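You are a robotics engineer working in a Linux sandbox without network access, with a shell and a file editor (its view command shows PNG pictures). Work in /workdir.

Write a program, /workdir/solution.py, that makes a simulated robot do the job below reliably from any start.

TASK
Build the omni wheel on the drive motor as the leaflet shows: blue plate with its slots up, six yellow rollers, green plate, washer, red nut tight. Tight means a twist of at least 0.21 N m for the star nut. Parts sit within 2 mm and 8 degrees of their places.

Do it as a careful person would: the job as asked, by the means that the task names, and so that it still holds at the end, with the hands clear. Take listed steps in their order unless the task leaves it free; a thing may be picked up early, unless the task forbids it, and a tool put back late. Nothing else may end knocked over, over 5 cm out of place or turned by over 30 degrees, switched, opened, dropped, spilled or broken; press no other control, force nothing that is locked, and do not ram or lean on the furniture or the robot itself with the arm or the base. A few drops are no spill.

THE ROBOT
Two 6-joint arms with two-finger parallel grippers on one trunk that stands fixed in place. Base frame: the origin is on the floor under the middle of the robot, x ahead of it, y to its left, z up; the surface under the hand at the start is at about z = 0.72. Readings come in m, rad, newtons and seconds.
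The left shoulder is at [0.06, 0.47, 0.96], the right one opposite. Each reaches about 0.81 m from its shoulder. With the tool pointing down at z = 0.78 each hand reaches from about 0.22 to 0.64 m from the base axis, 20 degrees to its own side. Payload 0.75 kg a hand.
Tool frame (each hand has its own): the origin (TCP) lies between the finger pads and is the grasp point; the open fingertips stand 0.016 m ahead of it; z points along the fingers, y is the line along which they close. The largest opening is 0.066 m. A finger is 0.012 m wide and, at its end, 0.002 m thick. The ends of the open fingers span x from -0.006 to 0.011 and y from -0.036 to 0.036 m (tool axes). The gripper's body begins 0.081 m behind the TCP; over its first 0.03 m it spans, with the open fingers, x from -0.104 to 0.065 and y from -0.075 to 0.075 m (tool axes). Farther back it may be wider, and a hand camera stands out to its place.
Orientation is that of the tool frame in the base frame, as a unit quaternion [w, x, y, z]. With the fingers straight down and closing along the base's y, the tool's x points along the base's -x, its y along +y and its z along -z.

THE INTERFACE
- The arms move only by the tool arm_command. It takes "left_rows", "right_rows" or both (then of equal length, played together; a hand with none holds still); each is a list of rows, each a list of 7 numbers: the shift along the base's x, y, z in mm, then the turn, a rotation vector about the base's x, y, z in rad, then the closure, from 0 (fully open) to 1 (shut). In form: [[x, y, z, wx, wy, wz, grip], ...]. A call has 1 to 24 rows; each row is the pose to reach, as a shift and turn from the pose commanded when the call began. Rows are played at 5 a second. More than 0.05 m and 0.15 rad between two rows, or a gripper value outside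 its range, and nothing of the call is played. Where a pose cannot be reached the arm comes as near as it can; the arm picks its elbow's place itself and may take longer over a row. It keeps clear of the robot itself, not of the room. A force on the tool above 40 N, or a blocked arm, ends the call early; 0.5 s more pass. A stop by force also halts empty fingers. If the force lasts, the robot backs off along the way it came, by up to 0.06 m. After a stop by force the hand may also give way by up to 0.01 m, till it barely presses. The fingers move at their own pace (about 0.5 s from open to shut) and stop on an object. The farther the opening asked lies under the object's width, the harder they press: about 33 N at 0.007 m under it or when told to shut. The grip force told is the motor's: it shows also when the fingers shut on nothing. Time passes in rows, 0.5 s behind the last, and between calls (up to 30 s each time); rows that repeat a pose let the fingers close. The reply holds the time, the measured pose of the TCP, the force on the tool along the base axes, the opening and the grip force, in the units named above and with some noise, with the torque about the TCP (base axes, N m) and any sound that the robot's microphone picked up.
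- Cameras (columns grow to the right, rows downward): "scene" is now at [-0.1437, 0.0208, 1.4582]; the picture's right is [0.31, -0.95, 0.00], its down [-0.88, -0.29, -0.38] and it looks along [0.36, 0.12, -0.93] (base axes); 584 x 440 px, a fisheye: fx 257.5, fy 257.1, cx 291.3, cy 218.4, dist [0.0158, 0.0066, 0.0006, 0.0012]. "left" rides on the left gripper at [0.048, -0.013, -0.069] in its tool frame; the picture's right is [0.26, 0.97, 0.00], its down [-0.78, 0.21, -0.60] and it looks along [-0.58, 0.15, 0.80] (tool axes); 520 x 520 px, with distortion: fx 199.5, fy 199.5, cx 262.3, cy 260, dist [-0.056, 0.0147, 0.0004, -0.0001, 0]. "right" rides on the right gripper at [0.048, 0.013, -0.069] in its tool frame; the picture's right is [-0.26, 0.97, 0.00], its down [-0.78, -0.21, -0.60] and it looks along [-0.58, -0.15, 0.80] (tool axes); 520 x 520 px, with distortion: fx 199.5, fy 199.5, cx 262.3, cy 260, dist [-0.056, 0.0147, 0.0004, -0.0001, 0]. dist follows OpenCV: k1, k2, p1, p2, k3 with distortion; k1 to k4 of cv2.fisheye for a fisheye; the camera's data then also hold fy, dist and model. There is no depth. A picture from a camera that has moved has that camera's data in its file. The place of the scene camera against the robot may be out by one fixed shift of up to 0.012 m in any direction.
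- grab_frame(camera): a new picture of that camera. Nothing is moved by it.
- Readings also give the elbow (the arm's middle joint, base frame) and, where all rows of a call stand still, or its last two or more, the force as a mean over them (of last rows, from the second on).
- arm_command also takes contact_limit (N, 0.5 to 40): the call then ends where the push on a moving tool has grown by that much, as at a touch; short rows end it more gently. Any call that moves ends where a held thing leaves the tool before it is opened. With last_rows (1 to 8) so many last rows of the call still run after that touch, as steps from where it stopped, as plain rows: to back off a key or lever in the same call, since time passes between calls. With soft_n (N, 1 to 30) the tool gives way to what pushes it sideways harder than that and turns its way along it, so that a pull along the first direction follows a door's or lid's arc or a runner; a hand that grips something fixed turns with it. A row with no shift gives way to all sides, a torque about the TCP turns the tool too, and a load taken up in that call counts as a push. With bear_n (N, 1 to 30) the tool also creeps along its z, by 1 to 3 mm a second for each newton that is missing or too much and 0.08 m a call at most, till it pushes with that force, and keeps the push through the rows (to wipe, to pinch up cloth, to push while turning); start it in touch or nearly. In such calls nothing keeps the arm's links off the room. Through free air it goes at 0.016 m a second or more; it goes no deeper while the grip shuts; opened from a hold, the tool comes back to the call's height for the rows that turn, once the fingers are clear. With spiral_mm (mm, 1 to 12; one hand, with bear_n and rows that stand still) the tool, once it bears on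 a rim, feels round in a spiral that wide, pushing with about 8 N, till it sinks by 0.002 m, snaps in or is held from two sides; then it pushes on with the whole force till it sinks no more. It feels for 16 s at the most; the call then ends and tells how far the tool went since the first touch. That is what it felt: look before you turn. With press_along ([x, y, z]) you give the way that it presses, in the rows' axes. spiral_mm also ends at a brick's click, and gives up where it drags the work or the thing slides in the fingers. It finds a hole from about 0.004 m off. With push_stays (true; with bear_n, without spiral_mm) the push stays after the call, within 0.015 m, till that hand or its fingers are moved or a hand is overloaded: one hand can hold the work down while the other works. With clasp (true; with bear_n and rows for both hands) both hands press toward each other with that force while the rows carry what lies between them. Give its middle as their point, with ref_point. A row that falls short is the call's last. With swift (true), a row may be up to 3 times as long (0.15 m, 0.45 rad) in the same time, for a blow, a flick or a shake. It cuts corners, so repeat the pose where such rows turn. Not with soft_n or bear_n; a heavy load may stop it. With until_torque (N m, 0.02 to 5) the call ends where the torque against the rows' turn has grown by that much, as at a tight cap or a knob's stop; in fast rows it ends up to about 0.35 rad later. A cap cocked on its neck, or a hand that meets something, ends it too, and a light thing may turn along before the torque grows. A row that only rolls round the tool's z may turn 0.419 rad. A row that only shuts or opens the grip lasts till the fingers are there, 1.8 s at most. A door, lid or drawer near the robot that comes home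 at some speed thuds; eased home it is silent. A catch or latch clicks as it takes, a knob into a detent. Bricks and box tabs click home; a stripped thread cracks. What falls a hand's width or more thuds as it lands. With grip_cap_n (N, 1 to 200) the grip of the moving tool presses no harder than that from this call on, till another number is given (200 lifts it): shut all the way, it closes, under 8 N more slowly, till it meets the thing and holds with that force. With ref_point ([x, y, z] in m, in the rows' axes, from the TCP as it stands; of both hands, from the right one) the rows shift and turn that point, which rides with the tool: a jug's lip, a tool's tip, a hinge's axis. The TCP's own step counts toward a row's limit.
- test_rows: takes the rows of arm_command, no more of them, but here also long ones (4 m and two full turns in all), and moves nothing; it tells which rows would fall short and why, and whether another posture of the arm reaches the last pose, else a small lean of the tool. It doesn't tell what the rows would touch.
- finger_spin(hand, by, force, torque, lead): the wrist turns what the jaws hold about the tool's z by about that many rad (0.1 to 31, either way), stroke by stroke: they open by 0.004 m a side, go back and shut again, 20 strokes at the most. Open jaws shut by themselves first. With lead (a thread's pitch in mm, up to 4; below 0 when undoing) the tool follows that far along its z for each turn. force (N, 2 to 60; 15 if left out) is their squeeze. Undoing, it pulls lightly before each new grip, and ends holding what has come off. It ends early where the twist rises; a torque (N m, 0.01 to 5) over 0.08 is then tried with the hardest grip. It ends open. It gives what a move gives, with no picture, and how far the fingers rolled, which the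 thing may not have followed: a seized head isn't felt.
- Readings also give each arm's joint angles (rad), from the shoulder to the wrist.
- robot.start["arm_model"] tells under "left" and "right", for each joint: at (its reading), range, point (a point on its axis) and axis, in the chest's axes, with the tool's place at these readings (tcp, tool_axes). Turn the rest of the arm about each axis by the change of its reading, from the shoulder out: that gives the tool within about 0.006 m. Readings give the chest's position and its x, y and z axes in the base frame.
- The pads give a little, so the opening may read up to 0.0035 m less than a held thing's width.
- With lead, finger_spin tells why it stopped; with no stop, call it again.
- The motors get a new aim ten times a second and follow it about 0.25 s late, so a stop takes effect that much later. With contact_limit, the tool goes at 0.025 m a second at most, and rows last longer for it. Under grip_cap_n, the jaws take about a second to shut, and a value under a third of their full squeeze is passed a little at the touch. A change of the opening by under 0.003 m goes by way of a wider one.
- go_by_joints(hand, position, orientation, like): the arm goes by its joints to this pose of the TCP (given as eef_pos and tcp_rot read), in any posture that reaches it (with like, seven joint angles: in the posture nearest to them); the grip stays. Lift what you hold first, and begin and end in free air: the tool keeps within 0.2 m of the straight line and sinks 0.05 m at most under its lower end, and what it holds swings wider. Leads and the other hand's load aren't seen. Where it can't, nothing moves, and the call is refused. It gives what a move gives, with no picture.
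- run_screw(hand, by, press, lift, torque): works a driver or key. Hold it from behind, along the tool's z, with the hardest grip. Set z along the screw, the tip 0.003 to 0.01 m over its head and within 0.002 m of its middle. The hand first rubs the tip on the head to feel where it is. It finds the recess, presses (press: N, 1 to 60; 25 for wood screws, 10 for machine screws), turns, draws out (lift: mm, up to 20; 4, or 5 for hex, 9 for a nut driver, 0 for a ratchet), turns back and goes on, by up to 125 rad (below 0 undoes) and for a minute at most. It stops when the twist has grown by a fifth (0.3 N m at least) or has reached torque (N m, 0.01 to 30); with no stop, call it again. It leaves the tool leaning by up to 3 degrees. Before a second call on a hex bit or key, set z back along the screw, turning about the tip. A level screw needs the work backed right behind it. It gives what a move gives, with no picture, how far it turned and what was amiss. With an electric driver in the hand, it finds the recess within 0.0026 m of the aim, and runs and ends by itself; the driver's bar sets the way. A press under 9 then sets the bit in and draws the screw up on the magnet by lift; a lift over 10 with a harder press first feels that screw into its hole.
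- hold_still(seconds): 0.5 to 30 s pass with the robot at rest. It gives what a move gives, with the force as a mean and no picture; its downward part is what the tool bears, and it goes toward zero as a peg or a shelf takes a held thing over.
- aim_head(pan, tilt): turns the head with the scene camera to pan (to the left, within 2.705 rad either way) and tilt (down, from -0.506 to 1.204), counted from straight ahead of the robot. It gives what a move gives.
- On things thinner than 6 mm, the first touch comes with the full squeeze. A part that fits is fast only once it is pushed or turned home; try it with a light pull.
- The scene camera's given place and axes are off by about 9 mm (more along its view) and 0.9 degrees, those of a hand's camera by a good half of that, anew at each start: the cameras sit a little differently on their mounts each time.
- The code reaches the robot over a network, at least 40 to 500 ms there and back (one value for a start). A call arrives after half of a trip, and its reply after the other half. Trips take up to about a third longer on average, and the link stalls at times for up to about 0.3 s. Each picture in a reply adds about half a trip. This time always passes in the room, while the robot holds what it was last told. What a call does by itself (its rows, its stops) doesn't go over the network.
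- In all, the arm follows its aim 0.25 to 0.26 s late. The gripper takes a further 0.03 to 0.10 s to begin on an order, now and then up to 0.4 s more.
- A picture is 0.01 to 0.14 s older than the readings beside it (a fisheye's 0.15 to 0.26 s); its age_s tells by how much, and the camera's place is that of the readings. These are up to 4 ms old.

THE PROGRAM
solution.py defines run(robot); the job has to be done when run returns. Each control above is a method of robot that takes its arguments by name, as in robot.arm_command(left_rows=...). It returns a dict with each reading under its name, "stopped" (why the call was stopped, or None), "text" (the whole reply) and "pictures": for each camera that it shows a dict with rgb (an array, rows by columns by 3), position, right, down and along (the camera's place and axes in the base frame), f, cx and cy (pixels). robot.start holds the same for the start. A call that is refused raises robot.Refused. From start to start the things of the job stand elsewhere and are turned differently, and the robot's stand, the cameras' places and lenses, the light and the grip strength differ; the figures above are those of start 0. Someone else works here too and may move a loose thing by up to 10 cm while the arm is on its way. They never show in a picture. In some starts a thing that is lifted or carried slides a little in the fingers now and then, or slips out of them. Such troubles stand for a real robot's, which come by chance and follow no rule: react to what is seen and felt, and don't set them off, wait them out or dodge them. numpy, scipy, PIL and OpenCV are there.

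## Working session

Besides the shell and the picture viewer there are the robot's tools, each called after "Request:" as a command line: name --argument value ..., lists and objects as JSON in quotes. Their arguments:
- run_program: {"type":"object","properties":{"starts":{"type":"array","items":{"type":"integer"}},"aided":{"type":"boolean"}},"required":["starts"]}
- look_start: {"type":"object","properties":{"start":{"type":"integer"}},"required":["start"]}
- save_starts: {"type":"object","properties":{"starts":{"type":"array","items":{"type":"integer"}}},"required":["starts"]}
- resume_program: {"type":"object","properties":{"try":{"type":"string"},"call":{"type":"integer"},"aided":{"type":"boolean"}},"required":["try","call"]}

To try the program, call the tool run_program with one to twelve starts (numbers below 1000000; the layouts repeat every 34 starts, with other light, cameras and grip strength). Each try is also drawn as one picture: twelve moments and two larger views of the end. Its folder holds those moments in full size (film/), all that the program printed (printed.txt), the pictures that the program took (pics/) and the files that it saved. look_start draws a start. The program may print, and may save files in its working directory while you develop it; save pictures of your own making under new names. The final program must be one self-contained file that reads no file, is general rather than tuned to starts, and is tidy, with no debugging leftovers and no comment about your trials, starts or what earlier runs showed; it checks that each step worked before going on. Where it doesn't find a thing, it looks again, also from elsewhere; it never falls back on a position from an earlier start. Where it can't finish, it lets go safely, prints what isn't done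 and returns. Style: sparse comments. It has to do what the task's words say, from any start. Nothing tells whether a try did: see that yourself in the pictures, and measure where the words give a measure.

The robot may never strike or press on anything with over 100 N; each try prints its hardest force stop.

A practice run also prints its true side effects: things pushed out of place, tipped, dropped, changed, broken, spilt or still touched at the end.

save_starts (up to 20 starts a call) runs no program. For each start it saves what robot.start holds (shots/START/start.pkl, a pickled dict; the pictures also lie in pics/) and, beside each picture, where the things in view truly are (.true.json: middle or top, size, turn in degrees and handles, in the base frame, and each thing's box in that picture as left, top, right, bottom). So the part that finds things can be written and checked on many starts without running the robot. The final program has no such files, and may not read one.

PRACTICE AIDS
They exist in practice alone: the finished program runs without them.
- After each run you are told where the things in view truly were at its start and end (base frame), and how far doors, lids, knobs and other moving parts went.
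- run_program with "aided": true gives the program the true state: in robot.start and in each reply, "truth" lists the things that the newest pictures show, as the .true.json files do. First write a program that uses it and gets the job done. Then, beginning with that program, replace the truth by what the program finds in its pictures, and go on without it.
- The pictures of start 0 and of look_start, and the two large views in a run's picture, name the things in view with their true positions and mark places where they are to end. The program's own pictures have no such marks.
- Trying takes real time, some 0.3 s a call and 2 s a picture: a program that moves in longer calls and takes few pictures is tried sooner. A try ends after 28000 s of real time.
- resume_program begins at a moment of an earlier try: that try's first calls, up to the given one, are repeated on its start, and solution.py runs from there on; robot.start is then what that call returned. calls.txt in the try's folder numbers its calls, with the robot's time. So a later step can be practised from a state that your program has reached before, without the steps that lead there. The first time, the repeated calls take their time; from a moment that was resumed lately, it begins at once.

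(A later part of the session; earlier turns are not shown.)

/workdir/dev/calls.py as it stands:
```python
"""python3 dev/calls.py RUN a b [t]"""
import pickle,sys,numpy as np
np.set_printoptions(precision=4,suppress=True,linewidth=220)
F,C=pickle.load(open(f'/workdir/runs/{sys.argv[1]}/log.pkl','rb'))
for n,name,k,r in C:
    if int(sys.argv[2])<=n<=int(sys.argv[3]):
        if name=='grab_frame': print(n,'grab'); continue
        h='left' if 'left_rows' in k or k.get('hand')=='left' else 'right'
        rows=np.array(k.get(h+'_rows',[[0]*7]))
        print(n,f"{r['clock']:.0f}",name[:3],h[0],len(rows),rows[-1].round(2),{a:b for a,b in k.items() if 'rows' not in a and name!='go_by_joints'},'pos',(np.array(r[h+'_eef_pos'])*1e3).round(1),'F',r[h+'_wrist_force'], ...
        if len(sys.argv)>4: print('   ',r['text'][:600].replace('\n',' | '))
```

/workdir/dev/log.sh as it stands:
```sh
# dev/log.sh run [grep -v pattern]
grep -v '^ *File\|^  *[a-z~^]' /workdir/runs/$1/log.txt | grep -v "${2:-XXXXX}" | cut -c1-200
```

```bash
cd /workdir && sed -n 325,565p src/k_job.py
```

```text
        """The strain of a grip on a thing, and the best pose of the tool for it in the thing's frame."""
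        obstacles = self.obstacles(thing) + [(WHEEL, self.room())] * wheel
        if grip is PINCH:
            room, T, self.pinches[arm, thing] = pinch(arm, thing.T, obstacles, HOVER, self.pinches.get((arm, thing)))
            L("pinch", arm.name, round(room / MM, 1), self.pinches[arm, thing])
            return (14 - room / MM, inv(thing.T) @ T) if room > -3 * MM else (np.inf, None)
        ways = [twin @ grip.T for twin in thing.kind.twins]
        strain, i = easiest(arm, [thing.T @ T for T in ways], Hand(grip.opening), obstacles, HOVER, 52 * DEG, True)
        return strain + grip.skew, None if i is None else ways[i]

    def best_take(self, thing, wheel=False):
        """The least strain with which a thing can be taken, and the arm and the grip for it."""
        def ways(grips):
            return [(self.taking(arm, thing, grip, wheel)[0] + self.dislike(arm, grip, thing.T[:3, 3]), arm, grip)
                    for arm in self.arms for grip in grips]

        found = ways(thing.kind.grips)
        if thing.kind is ROLLER and not wheel and min(way[0] for way in found) > 14:
            self.pinches = {key: start for key, start in self.pinches.items() if key[1] is not thing}
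            found += ways([PINCH])
        return min(found, key=lambda way: way[0])

    def placing(self, arm, seat, grip, held):
        """The same for setting down a part on which the tool has the pose held; gives the part's turn.

        A roller may go in a little tilted, which lengthens the reach."""
        hand, obstacles, best = Hand(grip.width + 5 * MM), self.obstacles(seat.base), (np.inf, None)
        for tilt in (0, 4, -4, 8, -8) if seat.base and seat.kind is ROLLER else (0,):
            if best[0] > abs(tilt) + 2:
                twins = [pose(R=ry(tilt * DEG)) @ twin for twin in seat.twins]
                strain, i = easiest(arm, [seat.tool(twin @ held) for twin in twins], hand, obstacles, seat.hover)
                if strain + abs(tilt) < best[0]:
                    best = (strain + abs(tilt), twins[i])
        return best

    def dislike(self, arm, grip, p):
        """Extra strain for what has gone wrong at that place before."""
        return sum(1.5 + 3 * (g is grip) for a, g, at in self.setbacks if a is arm and np.linalg.norm(at - p) < 0.015)

    def choose(self, things, seats):
        """The arm, thing, grip and seat to go on with."""
        kind = things[0].kind
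        best = np.full((len(things), len(seats)), 1e3)
        ways = {}
        for arm in self.arms:
            for grip in kind.grips:
                take = [self.taking(arm, t, grip)[0] + self.dislike(arm, grip, t.T[:3, 3]) for t in things]
                if min(take) == np.inf:
                    continue
                put = [self.placing(arm, seat, grip, grip.T)[0] if grip.final else np.inf for seat in seats]
                strain = np.add.outer(take, np.minimum(put, RELAY)) + 0.3 * (arm is not self.active)
                ways.update({(i, j): (arm, things[i], grip, seats[j]) for i, j in np.argwhere(strain < best)})
                best = np.minimum(best, strain)
        pairs = [pair for pair in zip(*linear_sum_assignment(best)) if pair in ways]
        L("choose", best.round(1).tolist())
        if not pairs:
            for thing in things:
                strain, arm, grip = self.best_take(thing)
                if strain < np.inf:
                    return arm, thing, grip, seats[0]
            for thing in things:
                self.lose(thing)
            raise Trouble(f"the {kind.name} is out of reach")

        def urgency(pair):
            arm, thing, _, seat = ways[pair]
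            far = np.linalg.norm(seat.place()[:3, 3] - arm.true.shoulder)
            return self.aloft(thing), best[pair] < RELAY, arm is self.active, far

        return ways[max(pairs, key=urgency)]

    def free_spots(self, kind, arms):
        """Bare places on the table with room for a part, those handiest for the arms first."""
        X, free = bare_table(self.head_view, self.room())
        for p, radius in [(t.T[:3, 3], t.kind.radius) for t in self.gauge.things if not t.holder] + self.blocked:
            free = np.minimum(free, np.linalg.norm((X - p)[:, :2], axis=1) - radius)
        free = np.minimum(free, STAND.depth(apply(inv(self.leaflet()), X))) - kind.radius
        cost = sum(np.maximum(np.linalg.norm((X - arm.true.shoulder)[:, :2], axis=1), 0.53) for arm in arms)
        cost = np.where((free > 0.004) & on_table(self.room(), X, 0.045), cost - 4 * np.minimum(free, 0.025), np.inf)
        while cost.min() < np.inf:
            p = X[cost.argmin()]
            cost[np.linalg.norm(X - p, axis=1) < 0.03] = np.inf
            yield p

    def stopover(self, arm, seats):
        """A place on the table for the part in the hand, from which it can be taken to one of the seats."""
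        kind = arm.held.kind
        onward = [(min([np.inf] + [self.placing(other, seat, grip, grip.T)[0] for seat in seats]), other, grip)
                  for other in self.arms for grip in kind.grips if grip.final]
        onward = sorted((way for way in onward if way[0] < np.inf), key=lambda way: way[0])
        best = (np.inf, None, None)
        # A part that has swung round in the fingers may have to be set down on its edge.
        for turns in (kind.turns[::2], kind.tumbles):
            for n, p in enumerate(islice(self.free_spots(kind, [arm] + [way[1] for way in onward[:1]]), 60)):
                for R in rot(turns):
                    tilt = np.hypot(*R[:2, 2])
                    up = kind.rest + kind.radius * tilt
                    seat = Seat(kind, None, pose(p + up * UP, R), (9, 3, -1.5), 6, -up / MM)
                    put, twin = self.placing(arm, seat, arm.grip, inv(arm.held.T))
                    put += 6 * tilt
                    total = put + (RELAY if onward else 0)
                    for strain, other, grip in onward:
                        if put + strain + 1 < min(total, best[0]):
                            lying = Thing(kind, pose(p + kind.rest * UP, rz(heading(R[:, 0]))))
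                            total = min(total, put + strain + self.taking(other, lying, grip, not self.seats)[0])
                    best = min(best, (total, seat, twin), key=lambda b: b[0])
                if best[0] < 5 + 0.6 * n:
                    break
            if best[1]:
                L("stopover", best[0], n, best[1].T[:3, 3])
                return best[1:]
        raise Hopeless(f"there is no place to set the {kind.name} down")

    # ------------------------------------------------------------ handling

    def close_in(self, arm, thing, grip, choice):
        """Brings the open fingers around a thing; choice() gives the tool's pose in its frame."""
        arm.jaws(grip.opening)
        for looks in range(5):
            way = choice()
            if way is None:
                raise Trouble(f"the {thing.kind.name} can't be gripped that way")
            above = shifted(thing.T @ way, HOVER * UP)
            if np.abs(gap(arm.tool(), above) / np.repeat([0.005, 0.2], 3)).max() > 1 or arm.adrift:
                self.travel(arm, arm.angles(above))
                self.gauge.loosen(thing, [1.5, 1.5, 2.5, 20, 20, 30])
            elif looks:
                break
            self.look_for(arm, thing)
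        chosen = thing.T

        def aim(up):
            T = thing.T if grip.final else pose(thing.T[:3, 3], chosen[:3, :3])
            return shifted(T @ way, (up + self.trim[arm, thing.kind, grip.final]) * UP)

        within = 3.5 if grip is PINCH else 1 if grip.final else 1.6
        arm.land(lambda: aim(2 * MM), TIP, grip.depth / MM + 2, lambda: self.look_for(arm, thing), within * MM)
        # The washer is so low that the fingers had better touch what it lies on than pass over it.
        arm.slide(apply(aim(-2.5 * MM * (thing.kind is WASHER)), TIP), TIP, 0.1, False)

    def squeeze(self, arm, kind, grip):
        arm.jaws(0)
        L("closed", arm.opening, arm.squeeze)
        if not -5 * MM < arm.opening - grip.width < 2 * MM:
            # Too wide a grip has met something lower down, too narrow a one has passed over the part.
            case = arm, kind, grip.final
            self.trim[case] = np.clip(self.trim[case] + np.sign(arm.opening - grip.width) * MM, -1.5 * MM, 2 * MM)
            arm.jaws(max(grip.opening, arm.opening + 10 * MM))
            raise Trouble(f"the grip on the {kind.name} failed")

    def fetch(self, arm, thing, grip):
        self.setbacks.append((arm, grip, thing.T[:3, 3]))
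        self.close_in(arm, thing, grip, lambda: self.taking(arm, thing, grip)[1])
        self.squeeze(arm, thing.kind, grip)
        self.setbacks.pop()
        self.drop(thing)
        thing.T = inv(arm.tool()) @ thing.T
        thing.T[1, 3] = 0
        thing.holder, arm.held, arm.grip = arm, thing, grip
        self.gauge.expect(thing, [1, 0.4, 1, 30, 60, 30])
        arm.glide(shifted(arm.tool(), HOVER * UP), free=False)
        self.look_down(arm)

    def look_for(self, arm, thing):
        if not self.gauge.track(self.picture(arm), thing):
            self.lose(thing)
            raise Trouble(f"the {thing.kind.name} is no longer where it was")
        self.gauge.level(thing)
        L("seen", thing)

    def look_down(self, arm, seat=None):
        """Measures the part in the hand and what it is to go on."""
        view = self.picture(arm)
        if not self.gauge.track(view, arm.held) and (seat is None or seat.base):
            raise Trouble(f"the {arm.held.kind.name} can't be made out in the hand")
        L("held", mmdeg(min((gap(pose(), arm.held.T @ w @ arm.grip.T) for w in arm.held.kind.twins), key=lambda d: np.linalg.norm(d[3:]))), arm.held)
        if seat and seat.base:
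            self.gauge.measure(view, self.motor, 0.45)
            self.review_base(view, seat)

    def lower(self, arm, seat, twin):
        """Takes the part in the hand down to its seat."""
        thing = arm.held
        # The pictures tell least along the line of sight, so further tries vary the aim that way.
        sight = unit((seat.tool(twin @ inv(thing.T)) @ self.gauge.lens[arm.name])[:3, 2] * [1, 1, 0])
        vary = (0, 1.2, -1.2, 0, 2.2, -2.2)[seat.tries % 6] * MM * sight

        def aim(up):
            return shifted(seat.tool(twin @ inv(thing.T), up), vary)

        def height():
            return thing.place()[2, 3] - apply(aim(0), thing.T[:3, 3])[2]

        def astray():
            return seat.base and np.linalg.norm((thing.place()[:3, 3] - apply(aim(0), thing.T[:3, 3]))[:2]) > 5 * MM

        self.travel(arm, arm.angles(aim(seat.hover)))
        self.look_down(arm, seat)
        seat.tries += 1
        arm.land(lambda: aim(seat.stages[0]), thing.T[:3, 3], 8, lambda: self.look_down(arm, seat),
                 (0.65 if seat.base else 2) * MM)
        for up in seat.stages[1:]:
            enough = max(up + 2.5 * MM, seat.slack) if up > seat.stages[-1] else seat.slack
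            for push in range(3):
                arm.slide(apply(aim(up), thing.T[:3, 3]), thing.T[:3, 3], 0.2, False)
                if seat.base and not astray() and height() > (enough if push else max(enough, up + 3.5 * MM)):
                    L("wiggle", height() / MM)
                    arm.wiggle()
                    L("wiggled", height() / MM)
                if height() < enough or astray() or (push and height() > up + 3.5 * MM):
                    break
            if height() > enough or astray():
                L("down", height() / MM)
                arm.relax()
                raise Trouble(f"the {thing.kind.name} doesn't go down")
        L("down", height() / MM)

    def let_go(self, arm, seat):
        """Releases the part in the hand and rises; says whether it is then seen about there."""
        thing = arm.held
        arm.jaws(arm.grip.width + 5 * MM)
        thing.T, thing.holder, arm.held = thing.place(), None, None
        if seat.base:
            thing.T = pose(np.r_[thing.T[:2, 3], seat.place()[2, 3]], rz(heading(thing.T[:3, 0])))
        self.gauge.tie(thing, seat.base or self.motor, [1, 1, 2, 30, 30, 40])
        self.loose.append(thing)
        arm.glide(shifted(arm.tool(), seat.hover * UP), free=False)
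        arm.jaws(arm.WIDE)
        view = self.picture(arm)
        self.review_base(view, seat)
        return self.gauge.track(view, thing)

    def review_base(self, view, seat):
        """Measures the blue plate anew, which has some play on the shaft."""
        if seat.base and seat.kind is ROLLER:
            self.gauge.track(view, seat.base)
        elif seat.base and seat.kind is GREEN:
            self.gauge.loosen(seat.base, [0.3, 0.3, 0.1, 5, 5, 20])
            self.gauge.measure(view, seat.base, 0.5)

    def set_aside(self, arm, seats):
```

```bash
cd /workdir && sh dev/log.sh 029_start111 "fit#\|checkpoint\|gate" | cut -c1-220 | head -150
```

```text
   2     3   follow l err [1.5, 1.6, 1.0, 0.2, -0.5, 0.2] half [4.0, 10.5, 8.0, 3.0, 1.5, 3.0] bend 2.03
   4     7   follow r err [-0.8, 0.5, 2.0, 0.0, -0.1, -0.3] half [4.0, 10.5, 8.0, 3.0, 1.5, 3.0] bend 2.03
   7    12   follow l err [-2.3, -2.0, -1.7, -0.3, -0.0, 0.2] half [4.0, 10.5, 8.0, 3.0, 1.5, 3.0] bend 1.33
   9    18   follow l err [1.9, 2.2, 1.1, 0.3, -0.1, -0.1] half [3.6, 10.1, 9.3, 2.8, 1.6, 3.1] bend 1.45
  11    25   follow l err [1.7, 0.2, 0.2, 0.1, -0.2, 0.2] half [3.9, 10.3, 9.3, 2.9, 1.9, 3.6] bend 1.17
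  13    30   follow l err [-1.0, 3.0, 1.0, 0.4, -0.5, 0.2] half [3.1, 10.2, 9.4, 3.0, 1.9, 3.9] bend 2.04
  14    36   follow r err [-4.0, 0.8, 0.8, -0.2, -0.2, 0.6] half [4.0, 10.5, 8.0, 3.0, 1.5, 3.0] bend 0.87
  16    40   follow r err [5.8, -3.1, 0.5, 0.3, 0.1, -0.7] half [3.6, 12.1, 9.4, 3.0, 1.6, 3.0] bend 0.79
  18    45   follow r err [1.0, -0.2, 1.5, 0.1, -0.3, 0.2] half [3.8, 12.1, 9.4, 2.9, 1.6, 3.1] bend 0.78
  19    45 leads {'blue plate': 1, 'roller': 5, 'green plate': 1, 'nut': 1}
  19    45 motor motor@[445.6, 170.5, 718.2] yaw 1.0 tilt 0.1 leaflet [0.5308 0.453 ] -1.175348190206617 2
  21    55   follow r err [0.1, 0.1, 3.3, -0.1, -0.2, -0.1] half [3.9, 12.2, 9.3, 2.2, 1.6, 3.6] bend 2.03
  22    59   follow l err [0.1, 0.2, -0.3, -0.1, 0.1, 0.1] half [3.5, 7.0, 9.3, 3.1, 1.9, 4.2] bend 1.41
  23    59 spotted blue plate@[428.2, 15.1, 739.3] yaw -15.3 tilt 0.3 | err [-4.8, 5.1, -2.7] yaw 0.7 tilt 0
  23    59 spotted roller@[537.4, 167.7, 728.1] yaw 60.7 tilt 0.5 | err [-6.6, 7.7, -1.9] yaw 4.7 tilt 0
  24    63   follow l err [1.4, 0.4, -0.3, 0.0, -0.2, -0.2] half [3.6, 6.8, 9.3, 3.1, 1.9, 4.2] bend 1.53
  25    63 shadow roller@[538.1, 167.7, 727.6] yaw 60.8 tilt 0.6 | err [-5.9, 7.7, -2.4] yaw 4.8 tilt 0 4.4 inf
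  25    63 plan left roller@[538.1, 167.7, 727.6] yaw 60.8 tilt 0.6 | err [-5.9, 7.7, -2.4] yaw 4.8 tilt 0 1 aside
  27    71   follow l err [0.3, -0.0, 1.7, -0.2, -0.3, 0.1] half [3.8, 6.6, 9.4, 1.7, 2.0, 4.3] bend 0.96
  28    71 seen roller@[537.1, 166.5, 728.5] yaw 57.3 tilt 0.3 | err [-6.9, 6.5, -1.5] yaw 1.3 tilt 0
  29    73   follow l err [-0.9, -0.2, -2.3, 0.1, 0.2, -0.0] half [3.7, 6.8, 9.7, 1.5, 2.0, 4.5] bend 0.96
  30    74   slide [1.0, 0.2, -3.7] extra [-0.6, 0.4, -0.7] err [-0.8, -0.5, -0.2] | q-pred [-1.1, 0.9, -0.6, -1.1, -3.8, -1.0] pred [1, 7, 0, 0, -4, 2]
  31    74 seen roller@[537.1, 166.3, 728.6] yaw 57.2 tilt 0.1 | err [-6.9, 6.3, -1.4] yaw 1.2 tilt 0
  32    76   slide [1.1, 0.0, -9.3] extra [-0.8, 0.5, -0.1] err [-0.5, 1.1, 0.4] | q-pred [1.4, -0.3, -0.2, -0.7, -3.0, 1.6] pred [1, 17, 0, 0, -13, 2]
  33    77   slide [1.2, -1.5, -6.8] extra [-3.9, -2.6, 0.3] err [-1.2, 1.4, 0.6] | q-pred [0.5, -2.4, 4.2, 1.2, -5.7, 0.8] pred [-1, 12, 0, 0, -12, -1]
  34    78   slide [1.2, -1.4, -0.6] extra [-1.6, 1.1, 0.4] err [-1.4, 1.4, 0.3] | q-pred [0.8, 0.2, 0.6, -0.0, -0.3, 0.9] pred [-1, 0, 0, 0, 0, -1]
  35    80   slide [1.4, -1.4, -0.3] extra [-1.7, 1.1, 0.3] err [-1.6, 1.3, -0.0] | q-pred [0.3, 1.1, -0.8, 0.7, 0.5, 1.0] pred [-1, 0, 0, 0, 0, -1]
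  36    82   follow l err [-0.7, 1.1, -4.1, 0.3, 0.4, 0.3] half [4.5, 6.8, 9.5, 1.7, 1.7, 5.3] bend 0.96
  37    83   slide [0.8, -1.2, -1.9] extra [-2.5, -0.4, -3.0] err [-0.9, -0.4, 0.7] | q-pred [-1.2, -3.0, 4.9, -0.9, -5.3, 4.0] pred [-1, 3, 0, 1, -7, -4]
  38    83 seen roller@[535.1, 167.7, 728.3] yaw 56.6 tilt 0.0 | err [-6.9, 6.7, -1.7] yaw -0.4 tilt 11
  39    85   slide [-0.7, 1.6, -10.6] extra [2.4, 3.3, -0.5] err [-0.3, -0.9, 0.2] | q-pred [-1.3, -0.8, 1.3, -0.7, -2.6, -0.2] pred [2, 16, 7, 0, -21, 0]
  40    86   slide [0.9, 0.5, -6.6] extra [-0.6, 0.3, 0.1] err [-0.3, 2.2, -0.6] | q-pred [3.6, 1.0, 0.7, -1.8, 0.6, 4.4] pred [2, 12, 0, 0, -11, 2]
  41    87   slide [0.3, -2.2, 0.6] extra [-3.3, -2.4, -0.7] err [-1.1, 0.9, -1.0] | q-pred [0.7, 0.5, 0.6, -1.3, -0.5, 1.7] pred [-3, 0, 0, 1, -1, -4]
  41    87 landed [1.1, -0.9, 1.0, -0.0, -0.2, -0.2]
  42    88   slide [1.1, -0.9, -1.0] extra [-1.3, 0.8, 0.2] err [-1.5, 1.0, 0.2] | q-pred [0.1, -0.5, 1.5, -0.1, 0.3, 0.2] pred [0, 1, 0, 0, -2, 0]
  43    90 closed 0.0195 20.9
  44    91   follow l err [-1.6, 1.1, -9.0, 0.6, 0.8, 0.0] half [4.4, 6.8, 9.1, 1.8, 1.2, 4.8] bend 0.97
  45    91 held [0.2, -0.2, -0.6, -1.2, -1.6, 0.1] roller@[532.0, 168.7, 757.8] yaw 57.1 tilt 1.2 | err [-7.0, 5.7, -2.2] yaw 0.1 tilt 3
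  45    91 stopover 3.8221320046639624 0 [0.3    0.0009 0.7305]
  46    94 STOPPED stopped in row 8 (left hand): the arm was blocked (hand on something outside); the commanded pose is now the measured one
  46    94 trouble stopped in row 8 (left hand): the arm was blocked (hand on something outside); the commanded pose is now the measured one
  47    95 stopover 3.624847020231532 0 [0.3315 0.0294 0.7305]
  49    98 STOPPED stopped in row 6 (left hand): the force on the tool passed its limit at 50 N (the readings are from after the stop); the commanded pose is now the measured one
  49    98 trouble stopped in row 6 (left hand): the force on the tool passed its limit at 50 N (the readings are from after the stop); the commanded pose is now the measured one
  50    99 stopover 3.402798328218031 0 [0.299  0.0569 0.7305]
  52   102 STOPPED stopped in row 6 (left hand): the arm was blocked (hand on something outside); the commanded pose is now the measured one
  52   102 trouble stopped in row 6 (left hand): the arm was blocked (hand on something outside); the commanded pose is now the measured one
  53   103 stopover 4.005677685529143 0 [0.3361 0.2216 0.7305]
  56   112   follow l err [-1.6, -0.3, -3.5, 0.3, 0.6, -0.2] half [4.4, 6.8, 9.1, 1.8, 1.2, 4.8] bend 1.76
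  57   112 held [0.2, -0.3, -0.6, -1.3, -1.6, 0.3] roller@[334.4, 221.4, 764.9] yaw -60.4 tilt 0.4 | err [-8.6, 6.4, -2.1] yaw 0.6 tilt 10
  58   114   follow l err [0.7, 0.8, 2.2, -0.3, -0.4, 0.4] half [4.3, 8.0, 9.1, 1.8, 1.2, 4.8] bend 1.78
  59   115   slide [-0.6, -0.9, -8.2] extra [-1.1, -1.9, 0.1] err [-0.3, 0.7, -0.8] | q-pred [1.2, 1.5, 1.2, -1.1, -0.5, 0.6] pred [-2, 22, 0, -10, -21, 4]
  60   115 held [0.1, -0.3, -0.6, -1.4, -1.5, 0.3] roller@[335.0, 222.8, 746.7] yaw -59.1 tilt 0.4 | err [-9.0, 6.8, -2.3] yaw 0.9 tilt 9
  61   116   slide [0.8, -1.0, -4.0] extra [-1.7, 1.3, -0.6] err [-0.7, 0.5, -0.1] | q-pred [0.1, 0.6, 0.6, -0.5, -0.1, -0.8] pred [-1, 10, 0, -6, -13, 7]
  62   118   slide [1.1, -0.7, -3.1] extra [-1.3, 0.8, -0.1] err [-1.8, 0.2, -0.2] | q-pred [-2.1, 1.0, -0.0, 0.8, 0.3, -0.8] pred [0, 8, 0, -4, -8, 5]
  62   118 landed [1.8, -0.2, 0.2, 0.4, 0.3, -0.8]
  63   119   slide [1.8, -0.2, -5.8] extra [-2.3, -0.0, 0.1] err [-1.5, -0.9, 0.8] | q-pred [-1.6, -1.4, 0.5, -1.9, -4.0, 1.9] pred [0, 14, 0, -7, -14, 8]
  64   120   slide [1.5, 0.9, -5.3] extra [0.4, 2.7, 0.4] err [-2.4, -0.4, 1.3] | q-pred [-4.5, -1.9, -0.2, 0.4, -0.3, -1.2] pred [4, 13, 0, -4, -6, 17]
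  64   120 down -0.19476262178363957
  66   123   follow l err [1.5, -0.6, -0.5, 0.1, -0.2, 0.1] half [3.8, 10.5, 9.1, 2.0, 1.5, 5.0] bend 1.78
  68   124 choose [[3.0]]
  68   124 plan left blue plate@[427.9, 15.3, 740.7] yaw -15.1 tilt 0.2 | err [-5.1, 5.3, -1.3] yaw 0.9 tilt 0 3 0
  71   134   follow l err [0.6, -1.5, 2.9, 0.0, -0.3, 0.3] half [3.8, 10.5, 9.1, 2.0, 1.5, 5.0] bend 0.97
  72   134 seen blue plate@[427.7, 16.8, 741.0] yaw -15.3 tilt 0.5 | err [-5.3, 6.8, -1.0] yaw 0.7 tilt 0
  73   136   follow l err [-0.8, 0.9, -1.0, 0.0, 0.1, -0.2] half [3.7, 10.7, 8.5, 2.1, 1.5, 5.0] bend 1.00
  74   137   slide [0.8, -0.9, -5.0] extra [-0.8, 1.0, -0.2] err [-0.2, 0.9, -0.3] | q-pred [0.4, 0.9, -0.2, 0.9, -2.0, -1.8] pred [0, 9, 0, 0, -10, 0]
  75   137 seen blue plate@[427.8, 16.6, 741.1] yaw -15.3 tilt 0.4 | err [-5.2, 6.6, -0.9] yaw 0.7 tilt 0
  76   139   slide [0.7, -1.5, -5.2] extra [-0.7, 1.4, -0.2] err [-0.6, 1.6, 0.5] | q-pred [0.3, -0.9, 0.2, 0.1, 0.4, 0.2] pred [0, 10, 0, 0, -9, 0]
  77   140   slide [0.9, -2.0, -4.2] extra [-1.1, -4.9, 4.7] err [-0.4, 1.9, -0.1] | q-pred [1.4, -0.9, 2.4, 0.7, -2.5, -0.2] pred [-2, 17, -21, 3, 16, -9]
  78   141   slide [0.4, -1.9, 0.1] extra [-0.0, 0.0, 0.1] err [0.4, 0.1, -0.2] | q-pred [0.7, 2.2, -4.1, -0.3, 3.7, 0.6] pred [-2, 6, -13, 0, 7, -2]
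  78   141 landed [-0.4, -0.1, 0.2, -0.6, -0.4, -0.3]
  79   142   slide [-0.4, -0.1, -1.8] extra [0.4, -0.6, 0.2] err [0.1, -1.0, 0.8] | q-pred [-0.9, -0.2, -2.2, 0.0, -0.0, -0.6] pred [-1, 4, -2, 0, 0, -1]
  80   143 closed 0.045 21.1
  81   145   follow l err [-0.9, 0.5, -4.8, 0.4, 0.4, -0.2] half [4.1, 10.6, 8.0, 2.0, 1.8, 5.2] bend 0.95
  82   145 held [1.1, 0.2, 0.1, 0.8, -0.8, 0.2] blue plate@[426.4, 16.5, 774.6] yaw -15.5 tilt 1.1 | err [-5.6, 6.5, -0.4] yaw 0.5 tilt 1
  83   148   follow l err [0.2, 2.8, -1.3, -0.1, 0.0, 0.0] half [4.1, 10.6, 8.0, 2.0, 1.8, 5.2] bend 1.41
  84   148 held [1.2, 0.3, 0.1, 1.3, -1.2, 0.3] blue plate@[442.3, 174.1, 857.6] yaw 30.8 tilt 0.6 | err [-6.7, 7.1, -0.4] yaw 0.8 tilt 0
  85   151   follow l err [0.4, -1.3, 1.3, 0.2, -0.2, -0.1] half [3.5, 10.6, 7.7, 2.1, 1.9, 5.2] bend 1.39
  86   152   slide [-0.6, 1.3, -7.3] extra [1.9, 2.1, -0.0] err [-0.2, -1.0, 0.1] | q-pred [-1.2, 1.0, -2.3, -1.5, 0.9, 0.5] pred [2, 8, 14, 2, -23, 0]
  87   152 held [1.3, 0.4, 0.1, 1.4, -1.2, 0.3] blue plate@[442.3, 169.9, 838.1] yaw 30.7 tilt 0.3 | err [-6.7, 6.9, -0.9] yaw 0.7 tilt 1
  88   153   slide [0.1, 1.1, -4.9] extra [0.1, 0.0, -0.1] err [-0.3, -0.7, 0.2] | q-pred [-2.0, 0.1, -0.7, 1.4, 0.3, -0.2] pred [2, 6, 8, 2, -15, 0]
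  89   154   slide [0.1, 0.9, -3.4] extra [0.1, 0.1, -0.0] err [-0.3, 0.1, -0.8] | q-pred [-0.4, 0.5, 2.5, 1.3, -3.1, -0.2] pred [2, 4, 5, 1, -10, -1]
  89   154 landed [0.3, -0.1, 0.8, -0.0, 0.3, 0.7]
  90   156   slide [0.3, -0.1, -6.9] extra [0.3, -0.1, -0.2] err [0.8, 0.4, -0.5] | q-pred [2.2, 2.0, -1.6, -1.3, -0.4, 3.2] pred [1, 13, 3, 3, -15, -4]
  91   157   slide [-0.8, -0.4, -8.5] extra [-2.2, -2.5, -0.9] err [0.6, 0.5, -0.3] | q-pred [1.7, 1.9, -2.1, -1.7, 1.2, -1.5] pred [-2, 14, 8, 8, -22, -18]
  92   159   slide [-0.6, -0.5, -9.2] extra [-0.1, 0.2, -0.8] err [0.1, 0.6, 0.1] | q-pred [0.7, -1.7, 3.7, 2.2, -4.1, 0.8] pred [-2, 16, 9, 7, -25, -11]
  92   159 down -0.3883622832123734
  94   162   follow l err [0.0, 0.2, -2.7, 0.3, 0.3, 0.2] half [3.8, 10.7, 7.9, 2.2, 1.8, 5.2] bend 1.40
  96   163 sits [-0.3, 0.5, -0.3, -0.2, 1.1, 0.2] blue plate@[441.8, 171.7, 803.9] yaw 31.2 tilt 1.0 | err [-8.2, 6.7, -1.1] yaw 1.2 tilt 0
  97   166   follow l err [-0.8, -1.4, -0.8, -0.2, 0.2, -0.1] half [3.8, 10.7, 7.9, 2.2, 1.8, 5.2] bend 1.53
  98   166 spotted nut@[317.6, 104.8, 730.8] yaw 19.5 tilt 0.2 | err [-7.4, 4.8, -1.2] yaw 1.5 tilt 0
  98   166 spotted roller@[354.4, 172.4, 728.3] yaw 12.5 tilt 0.1 | err [-7.6, 6.4, -1.7] yaw 1.5 tilt 0
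  98   166 spotted roller@[281.2, 179.0, 728.7] yaw -79.9 tilt 0.2 | err [-8.8, 5.0, -1.3] yaw 1.1 tilt 0
  99   171   follow l err [0.5, 1.5, 0.9, -0.1, 0.0, 0.1] half [3.5, 11.2, 8.0, 2.2, 2.0, 5.1] bend 1.92
 101   174   follow l err [0.2, 0.2, 0.8, 0.2, -0.5, 0.2] half [2.7, 11.4, 8.1, 2.0, 2.2, 5.1] bend 2.03
 102   178   follow r err [0.8, 3.5, 0.9, -0.2, -0.2, -0.2] half [4.1, 9.3, 11.8, 2.2, 2.5, 3.9] bend 1.18
 103   178 spotted green plate@[547.1, -110.0, 729.7] yaw 26.0 tilt 0.3 | err [-6.9, 5.0, 1.7] yaw 1.0 tilt 0
 103   178 spotted roller@[343.3, -27.9, 728.5] yaw -97.4 tilt 0.0 | err [-5.7, 3.1, -1.5] yaw 1.6 tilt 0
 104   183   follow r err [-3.3, -0.3, -3.2, 0.3, -0.1, 0.1] half [3.3, 8.1, 9.2, 1.9, 2.0, 3.0] bend 2.05
 105   186 STOPPED stopped in row 7 (left hand): the force on the tool passed its limit at 57 N (the readings are from after the stop); the commanded pose is now the measured one
 105   186 choose [[3.0, 2.8, 2.6, 2.7, 2.8, 3.2], [4.5, 4.3, 4.1, 4.1, 4.2, 4.6], [2.7, 2.5, 2.3, 2.3, 2.4, 2.8], [3.3, 3.1, 2.9, 3.0, 3.1, 3.5]]
 105   186 plan left roller@[333.4, 219.9, 729.4] yaw -58.8 tilt 0.7 | err [43.4, 45.9, -0.6] yaw 22.2 tilt 0 0 4
 108   191 STOPPED stopped in row 6 (left hand): the force on the tool passed its limit at 55 N (the readings are from after the stop); the commanded pose is now the measured one
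 108   191 Traceback (most recent call last):
<run_path>.Hopeless: a hand keeps running into something
```

```bash
cd /workdir && python3 dev/calls.py 029_start111 43 56 | cut -c1-260; cat src/g_room.py; cat dev/why.py; ls runs/029_start111 runs/029_start111/film
```

```text
43 90 arm l 2 [0. 0. 0. 0. 0. 0. 1.] {} pos [537.8 157.8 742.7] F [2.6, -0.3, 1.5] T [0.01, 0.1, -0.03] open 0.0195 20.9 
44 91 arm l 6 [ 6.99 -3.06 51.26 -0.02 -0.03 -0.    1.  ] {} pos [535.9 158.6 771.6] F [-0.4, -0.1, -3.0] T [-0.05, -0.04, -0.06] open 0.0195 20.9 
45 grab
46 94 arm l 24 [-239.32 -162.18  -12.49   -0.2     0.5     2.1     1.  ] {} pos [520.1 192.9 765.8] F [-1.0, 2.1, -1.3] T [-0.2, -0.19, -0.26] open 0.0195 21.6 stopped in row 8 (left hand): the arm was blocked (hand on s
47 95 hol r 1 [0 0 0 0 0 0 0] {'seconds': 0.5} pos [ 268.1 -470.8 1002.4] F [0.2, 0.1, 0.5] T [-0.04, -0.01, -0.05] open 0.066 0.1 
48 96 go_ l 1 [0 0 0 0 0 0 0] {} pos [519.9 194.1 765.7] F [-2.1, 1.4, -0.5] T [-0.04, -0.02, -0.02] open 0.0195 21.0 
49 98 arm l 24 [-189.11 -170.58   16.59   -0.3     0.25    2.48    1.  ] {} pos [510.3 215.1 765.4] F [-2.3, 2.3, 0.3] T [0.05, 0.05, 0.07] open 0.0195 21.2 stopped in row 6 (left hand): the force on the tool passed i
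50 99 hol r 1 [0 0 0 0 0 0 0] {'seconds': 0.5} pos [ 268.  -470.8 1002.4] F [0.4, -1.1, 0.5] T [-0.03, -0.03, 0.01] open 0.066 0.0 
51 100 go_ l 1 [0 0 0 0 0 0 0] {} pos [511.2 215.7 765.5] F [-1.3, 1.3, 0.0] T [-0.01, 0.01, -0.03] open 0.0195 20.6 
52 102 arm l 10 [-207.6  -169.95   16.42   -0.18    0.19    0.67    1.  ] {} pos [482.3 230.1 762.6] F [-7.4, 4.0, 0.8] T [-0.09, -0.07, 0.04] open 0.0195 20.8 stopped in row 6 (left hand): the arm was blocked (hand on s
53 103 hol r 1 [0 0 0 0 0 0 0] {'seconds': 0.5} pos [ 268.  -470.8 1002.5] F [1.6, 0.4, -0.2] T [-0.03, -0.03, -0.03] open 0.066 0.1 
54 104 go_ l 1 [0 0 0 0 0 0 0] {} pos [482.8 230.2 762.8] F [-0.4, 0.7, 1.2] T [-0.22, -0.05, -0.11] open 0.0195 21.0 
55 110 arm l 24 [-120.22  -13.63   15.85    0.1     0.27    2.47    1.  ] {} pos [364.6 216.8 776.8] F [5.8, -3.5, -3.4] T [0.05, 0.04, -0.18] open 0.0195 20.9 
56 112 arm l 6 [-21.06   1.85  -1.1    0.04   0.1    0.45   1.  ] {} pos [344.4 218.  777.1] F [3.9, -1.9, -3.3] T [0.02, 0.03, -0.12] open 0.0195 21.1 
# ---------------------------------------------------------------- keeping clear

def lattice(xs, ys, zs, pad):
    return np.array([[x, y, z, pad] for x in xs for y in ys for z in zs]) * MM


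def finger_points():
    rows = [lattice([25], [8, 26], [-51], 4)]
    for h in (0, 2, 4, 7, 10, 14, 18, 23, 29, 36, 44, 54, 66, 78):
        (x0, y0, _), *_, (x1, y1, _) = finger_section(min(h, 60))
        rows.append(lattice(np.linspace(x0, x1, 5), np.linspace(y0, y1, 2 + h // 20), [16.16 - h], 0.05 * h))
    return np.vstack(rows)


# Rows of x, y, z and a radius, in the tool's frame.
FINGER = finger_points()
GRIPPER = np.vstack([lattice([-13, 13], np.linspace(-67, 67, 11), [-86, -103], 12),
                     lattice([-35, -55], [-13, 13], [-108, -125], 14),
                     lattice([-73, -93], [-13, 13], [-91, -115], 14),
                     lattice([35, 54], [-13, 13], [-74, -85], 14),
                     lattice([0], [0], [-135, -155, -178, -200], 42)])

LEAFLET_FACE = pose((-0.096, 0, 0), ry(0.505))
# The leaflet's stand counts from the table under its middle; wall, window sill and table count from the motor.
STAND = Shape([apply(LEAFLET_FACE, box((-3, -214, -20), (200, 214, 306)))], 1.0)
STAND_ROOM = Shape([apply(LEAFLET_FACE, box((-3, -230, -20), (200, 230, 320)))], 1.0)
WALL = Shape([box((193, -1500, -500), (600, 1500, 1500)), box((135, -275, 270), (300, 1500, 325))], 1.0)
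# The robot's own deck and the feet of its arms, with the room that it keeps around them.
DECK = Shape([box((-500, -700, 0), (198, 700, 824))]
             + [lathe([(120, 800), (120, 910)], 12) + [0.06, y, 0] for y in (-0.47, 0.47)], 1.0)
TABLE_X, TABLE_Y = (-0.205, 0.195), (-0.38, 0.54)
SLAB = Shape([box((-2000, -2000, -300), (2000, 2000, 0))], 1.0)
CRUISE = 30 * MM


class Hand:
    """The hand as bunches of small balls in the tool's frame, with a part of some kind held at pose T."""

    def __init__(self, opening, margin=0.0, kind=None, T=None):
        one = FINGER + [0, opening / 2, 0, 0]
        sets = [GRIPPER, one, one * [1, -1, 1, 1]]
        if kind:
            load = apply(T, kind.shape.points[::len(kind.shape.points) // 70])
            sets.append(np.c_[load, np.zeros(len(load))])
        bunches = [self.bunched(balls + [0, 0, 0, margin]) for balls in sets]
        self.balls = np.concatenate(bunches)
        self.body = np.arange(len(self.balls)) < len(bunches[0])
        self.middles = self.balls[..., :3].mean(1)
        self.radii = (np.linalg.norm(self.balls[..., :3] - self.middles[:, None], axis=-1) + self.balls[..., 3]).max(1)

    def bunched(self, balls):
        if len(balls) <= 24:
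            return np.resize(balls, (1, 24, 4))
        balls = balls[np.argsort(balls[:, np.ptp(balls[:, :3], axis=0).argmax()])]
        return np.concatenate([self.bunched(half) for half in np.array_split(balls, 2)])

    def clearance(self, chain, qs, obstacles):
        """How far body and forearm, and how far fingers and load stay from the obstacles at some joint angles.

        The obstacles are pairs of shape and pose; 30 mm is as good as more."""
        frames = [chain.frames(q) for q in qs]
        tools = np.array([T for T, _, _ in frames])
        turns, places = tools[:, :3, :3].swapaxes(1, 2), tools[:, None, :3, 3]
        fore = np.linspace(*np.array([joints[2:4] for _, _, joints in frames]).swapaxes(0, 1), 8, axis=1)
        middles = np.concatenate([self.middles @ turns + places, fore], 1)
        radii, count = np.r_[self.radii, np.full(8, 0.04)], len(self.radii)
        room = np.full(middles.shape[:2], 0.03)
        for shape, T in obstacles:
            i, j = np.nonzero(((middles - T[:3, 3]) ** 2).sum(-1) < (shape.size + 0.03 + radii) ** 2)
            if len(i):
                back = inv(T)
                far = shape.depth(apply(back, middles[i, j])) - radii[j]
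                near = (far < room[i, j]) & (j < count)
                if near.any():
                    balls = self.balls[j[near]]
                    X = apply(back, balls[..., :3] @ turns[i[near]] + places[i[near]])
                    far[near] = (shape.depth(X.reshape(-1, 3)).reshape(-1, 24) - balls[..., 3]).min(1)
                room[i, j] = np.minimum(room[i, j], far)
        body = np.r_[self.body, np.ones(8, bool)]
        return room[:, body].min(1), room[:, ~body].min(1), middles

    def lowest(self, T):
        """The height of the body's lowest point, and that of the fingers'."""
        z = apply(T, self.balls[..., :3])[..., 2]
        return (z - self.balls[..., 3])[self.body].min(), z[~self.body].min()


class Router:
    """Finds joint angles to pass on a clear way from q0 to q1."""

    ROOM = 0.018
    WEIGHTS = np.array([60, 60, 40, 20, 20, 10])

    def __init__(self, chain, q0, q1, hand, obstacles):
        self.chain, self.hand = chain, hand
        self.obstacles = obstacles + [(SLAB, pose(UP * (TABLE + CRUISE)))]
        wide, fine, self.ends = hand.clearance(chain, [q0, q1], self.obstacles)
        self.slack = np.minimum(np.minimum(wide, fine), self.ROOM) - 2 * MM
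        self.widening = 0.08
        # The ways found out of either end.
        self.trees = [[q0]], [[q1]]

    def length(self, a, b):
        return np.abs(b - a) @ self.WEIGHTS

    def clear(self, a, b):
        qs = np.linspace(a, b, 2 + int(self.length(a, b)))
        for some in (qs[::-9], qs[1::3], qs[::3], qs[2::3]):
            if len(some):
                wide, fine, middles = self.hand.clearance(self.chain, some, self.obstacles)
                # Close to either end the way may be as narrow as it is there.
                away = np.linalg.norm(middles[:, None] - self.ends, axis=-1).max(-1)
                if (np.minimum(wide, fine) < np.minimum((self.slack + self.widening * away).min(1), self.ROOM)).any():
                    return False
        return True

    def plain(self):
        """Tries going straight, then rising and drawing back at either end."""
        rises, costs, tried = (0.0, 0.025, 0.07, 0.14), ([0.0], [0.0]), set()
        for back in (None, 0.0, 0.05, 0.11, 0.2):
            for tree, cost in zip(self.trees, costs) if back is not None else ():
                T = self.chain.fk(tree[0][0])
                sides = [unit((self.chain.shoulder - T[:3, 3]) * [1, 1, 0]), flat(np.pi), flat(-1.9)] if back else [UP]
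                for d in (back * side + up * UP for up in rises[not back:] for side in sides):
                    q = self.chain.ik(shifted(T, d))
                    if self.chain.ease(q) > 0:
                        way = next((way for way in tree[:1] + tree[:0:-1][:4] if self.clear(way[-1], q)), None)
                        if way:
                            tree.append(way + [q])
                            cost.append(np.linalg.norm(d) + 0.05 * len(way))
            for _, i, j in sorted((a + b, i, j) for i, a in enumerate(costs[0]) for j, b in enumerate(costs[1])):
                a, b = self.trees[0][i], self.trees[1][j]
                if (i, j) not in tried and self.clear(a[-1], b[-1]):
                    return a + b[::-1]
                tried.add((i, j))
        return None

    def winding(self):
        """Grows the ways by random steps till two of them meet."""
        self.widening, dice = 0.03, np.random.default_rng(0)
        for _ in range(2500):
            tree, other = sorted(self.trees, key=lambda tree: len(tree) * dice.random())
            way, aim = tree[int(len(tree) * dice.random() ** 0.5)], other[dice.integers(len(other))][-1]
            q = self.chain.ik(nudged(self.chain.fk(way[-1] + 0.25 * dice.random() * (aim - way[-1])),
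                                     dice.normal(size=6) * np.repeat([0.012, 0.1], 3)))
            if self.chain.ease(q) > 0.02 and self.clear(way[-1], q):
                tree.append(way + [q])
                near = min(other, key=lambda way: self.length(way[-1], q))
                if self.clear(q, near[-1]):
                    return self.straightened(tree[-1] + near[::-1] if tree is self.trees[0] else near + tree[-1][::-1])
        return None

    def straightened(self, way):
        if len(way) < 3:
            return way
        reach = next((i for i in range(len(way) - 1, 1, -1) if self.clear(way[0], way[i])), 1)
        return way[:1] + self.straightened(way[reach:])


def easiest(arm, poses, hand, obstacles, rise=0.0, most_lean=47 * DEG, bold=False):
    """The strain and the index of the least awkward of some poses of the tool, each reached from above.

    If bold, a joint may come close to its limit and a finger may brush something, at a high strain."""
    least, brush = (0.02, 4.5 * MM) if bold else (0.04, -0.3 * MM)
    ranked = []
    for i, T in enumerate(poses):
        lean = np.arccos(np.clip(-T[2, 2], -1, 1))
        ease = arm.chain.ease(arm.true.ik(T)) if lean < most_lean else 0
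        if ease > least:
            ranked.append((2 * lean ** 2, ease, i))
    best = (np.inf, None)
    for strain, ease, i in sorted(ranked, key=lambda r: r[0] + 0.35 / r[1]):
        if strain + 0.35 / ease + 0.4 >= best[0]:
            break
        body, tips = hand.lowest(poses[i])
        if tips < TABLE - 2.5 * MM:
            continue
        qs = [arm.true.ik(shifted(poses[i], s * rise * UP)) for s in ((0, 0.15, 0.45, 1) if rise else (0,))]
        ease = min(map(arm.chain.ease, qs))
        if ease < least:
            continue
        wide, fine, _ = hand.clearance(arm.true, qs, obstacles)
        # Boards and things not yet seen are lower than this.
        wide, fine = min(wide.min(), 3 * (body - TABLE - 0.017)), fine.min()
        if wide > 1 * MM and fine > -brush:
            strain += 0.012 / (wide + 0.002) + 0.002 / (max(fine, 0) + 0.001) + 6 * max(0.3 - fine / MM, 0)
            best = min(best, (strain + 0.35 / ease, i))
    return best


def pinch(arm, roller, obstacles, rise, start=None):
    """Searches all tilts of the hand for the most room to pinch a roller at pose roller, near start if that is given.

    Gives the room, the tool's pose and a start for the next search."""
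    hand, dice = Hand(PINCH.opening), np.random.default_rng(0)

    def tool(x):
        R = rz(x[0]) @ ry(-x[1]) @ rz(x[2]) @ DOWN
        return pose(roller[:3, 3] - R @ (TIP + [5 * MM * np.sin(x[3]), 0, -2 * MM]), R)

    def room(x):
        T = tool(x)
        qs = [arm.true.ik(shifted(T, s * rise * UP)) for s in (0, 0.4, 1)]
        body, tips = hand.lowest(T)
        least = min(0.2 * (min(map(arm.chain.ease, qs)) - 0.025), tips - TABLE + 3 * MM, body - TABLE - 0.017,
                    0.05 * (0.65 - abs(T[:3, 1] @ roller[:3, 0])))
        if least < -0.02:
            return least - 1
        wide, fine, _ = hand.clearance(arm.true, qs, obstacles)
        return min(least, wide.min(), fine.min() + 2 * MM)

    def climb(x, step):
        best = room(x)
        for k in range(250):
            y = x + dice.normal(size=4) * [1, 0.5, 1, 5] * step * 0.988 ** k
            best, x = max((best, x), (room(y), y), key=lambda b: b[0])
        return best, tool(x), x

    if start is not None:
        return climb(start, 0.04)
    toward = heading(roller[:3, 3] - arm.true.shoulder)
    starts = sorted(dice.uniform([toward - 1.3, 0, -3.2, -1], [toward + 1.3, 1, 3.2, 1], (1200, 4)), key=room)
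    return max((climb(x, 0.15) for x in starts[-4:]), key=lambda b: b[0])

"""why.py RUN call kind x y : best ways to take a thing at a checkpoint"""
exec(open('/workdir/dev/lib.py').read())
def mmdeg(d): return 0
def ck(run,n):
    ns=sorted(int(f.split('ck')[-1][:-4]) for f in glob.glob(f'/workdir/runs/{run}/ck*.pkl')); n=max(k for k in ns if k<=max(n,ns[0]))
    return loadck(run,n)[0]
def why(job,t,top=5,grips=None):
    rows=[]; obs=job.obstacles(t); names=['wall','deck','stand']+[x.kind.name for x in job.gauge.things if not x.holder and x is not t]
    for a in job.arms:
        for gi,g in enumerate(grips or t.kind.grips):
            hand=Hand(g.opening)
            for w in t.kind.twins:
                T=t.T@w@g.T; lean=np.arccos(np.clip(-T[2,2],-1,1))
                if lean>1.0: continue
                q=a.true.ik(T); e=a.chain.ease(q)
                if e<-0.05: continue
                q2=a.true.ik(shifted(T,HOVER*UP)); e2=a.chain.ease(q2)
                if e2<-0.05: continue
                body,tips=hand.lowest(T)
                if tips<TABLE-0.002: continue
                cl=[(c.min(),nm,part) for nm,o in zip(names,obs) for c,part in zip(hand.clearance(a.true,[q,q2],[o])[:2],('body','finger'))]
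                cl.sort(); c=cl[0][0]
                rows.append((min(c*15,e,e2),f"{a.name[0]}{gi} lean {lean/DEG:.0f} ease {e:.2f}/{e2:.2f} "+' '.join(f'{p}-{n} {c*1e3:.1f}' for c,n,p in cl[:2])+f" tips {(tips-TABLE)*1e3:.1f} q {q.round(2)}"))
    for r in sorted(rows,reverse=True)[:top]: print('      ',r[1])
if sys.argv[0].endswith('why.py'):
    job=ck(sys.argv[1],int(sys.argv[2])); p=np.array([float(x) for x in sys.argv[3:5]])
    t=min(job.loose,key=lambda t:np.linalg.norm(t.T[:2,3]-p)); print(t.kind.name,t.T[:3,3],heading(t.T[:3,0])/DEG,'motor',job.motor.T[:3,3],[s.kind.name[0] for s in job.seats if s.part]); why(job,t)
runs/029_start111:
calls.txt
ck25.pkl
ck47.pkl
ck50.pkl
ck53.pkl
ck68.pkl
ck82.pkl
ck96.pkl
film
film.png
log.pkl
log.txt
pics
printed.txt
solution.py

runs/029_start111/film:
00_0s.png
01_18s.png
02_30s.png
03_54s.png
04_66s.png
05_83s.png
06_94s.png
07_112s.png
08_126s.png
09_149s.png
10_166s.png
11_192s.png
```

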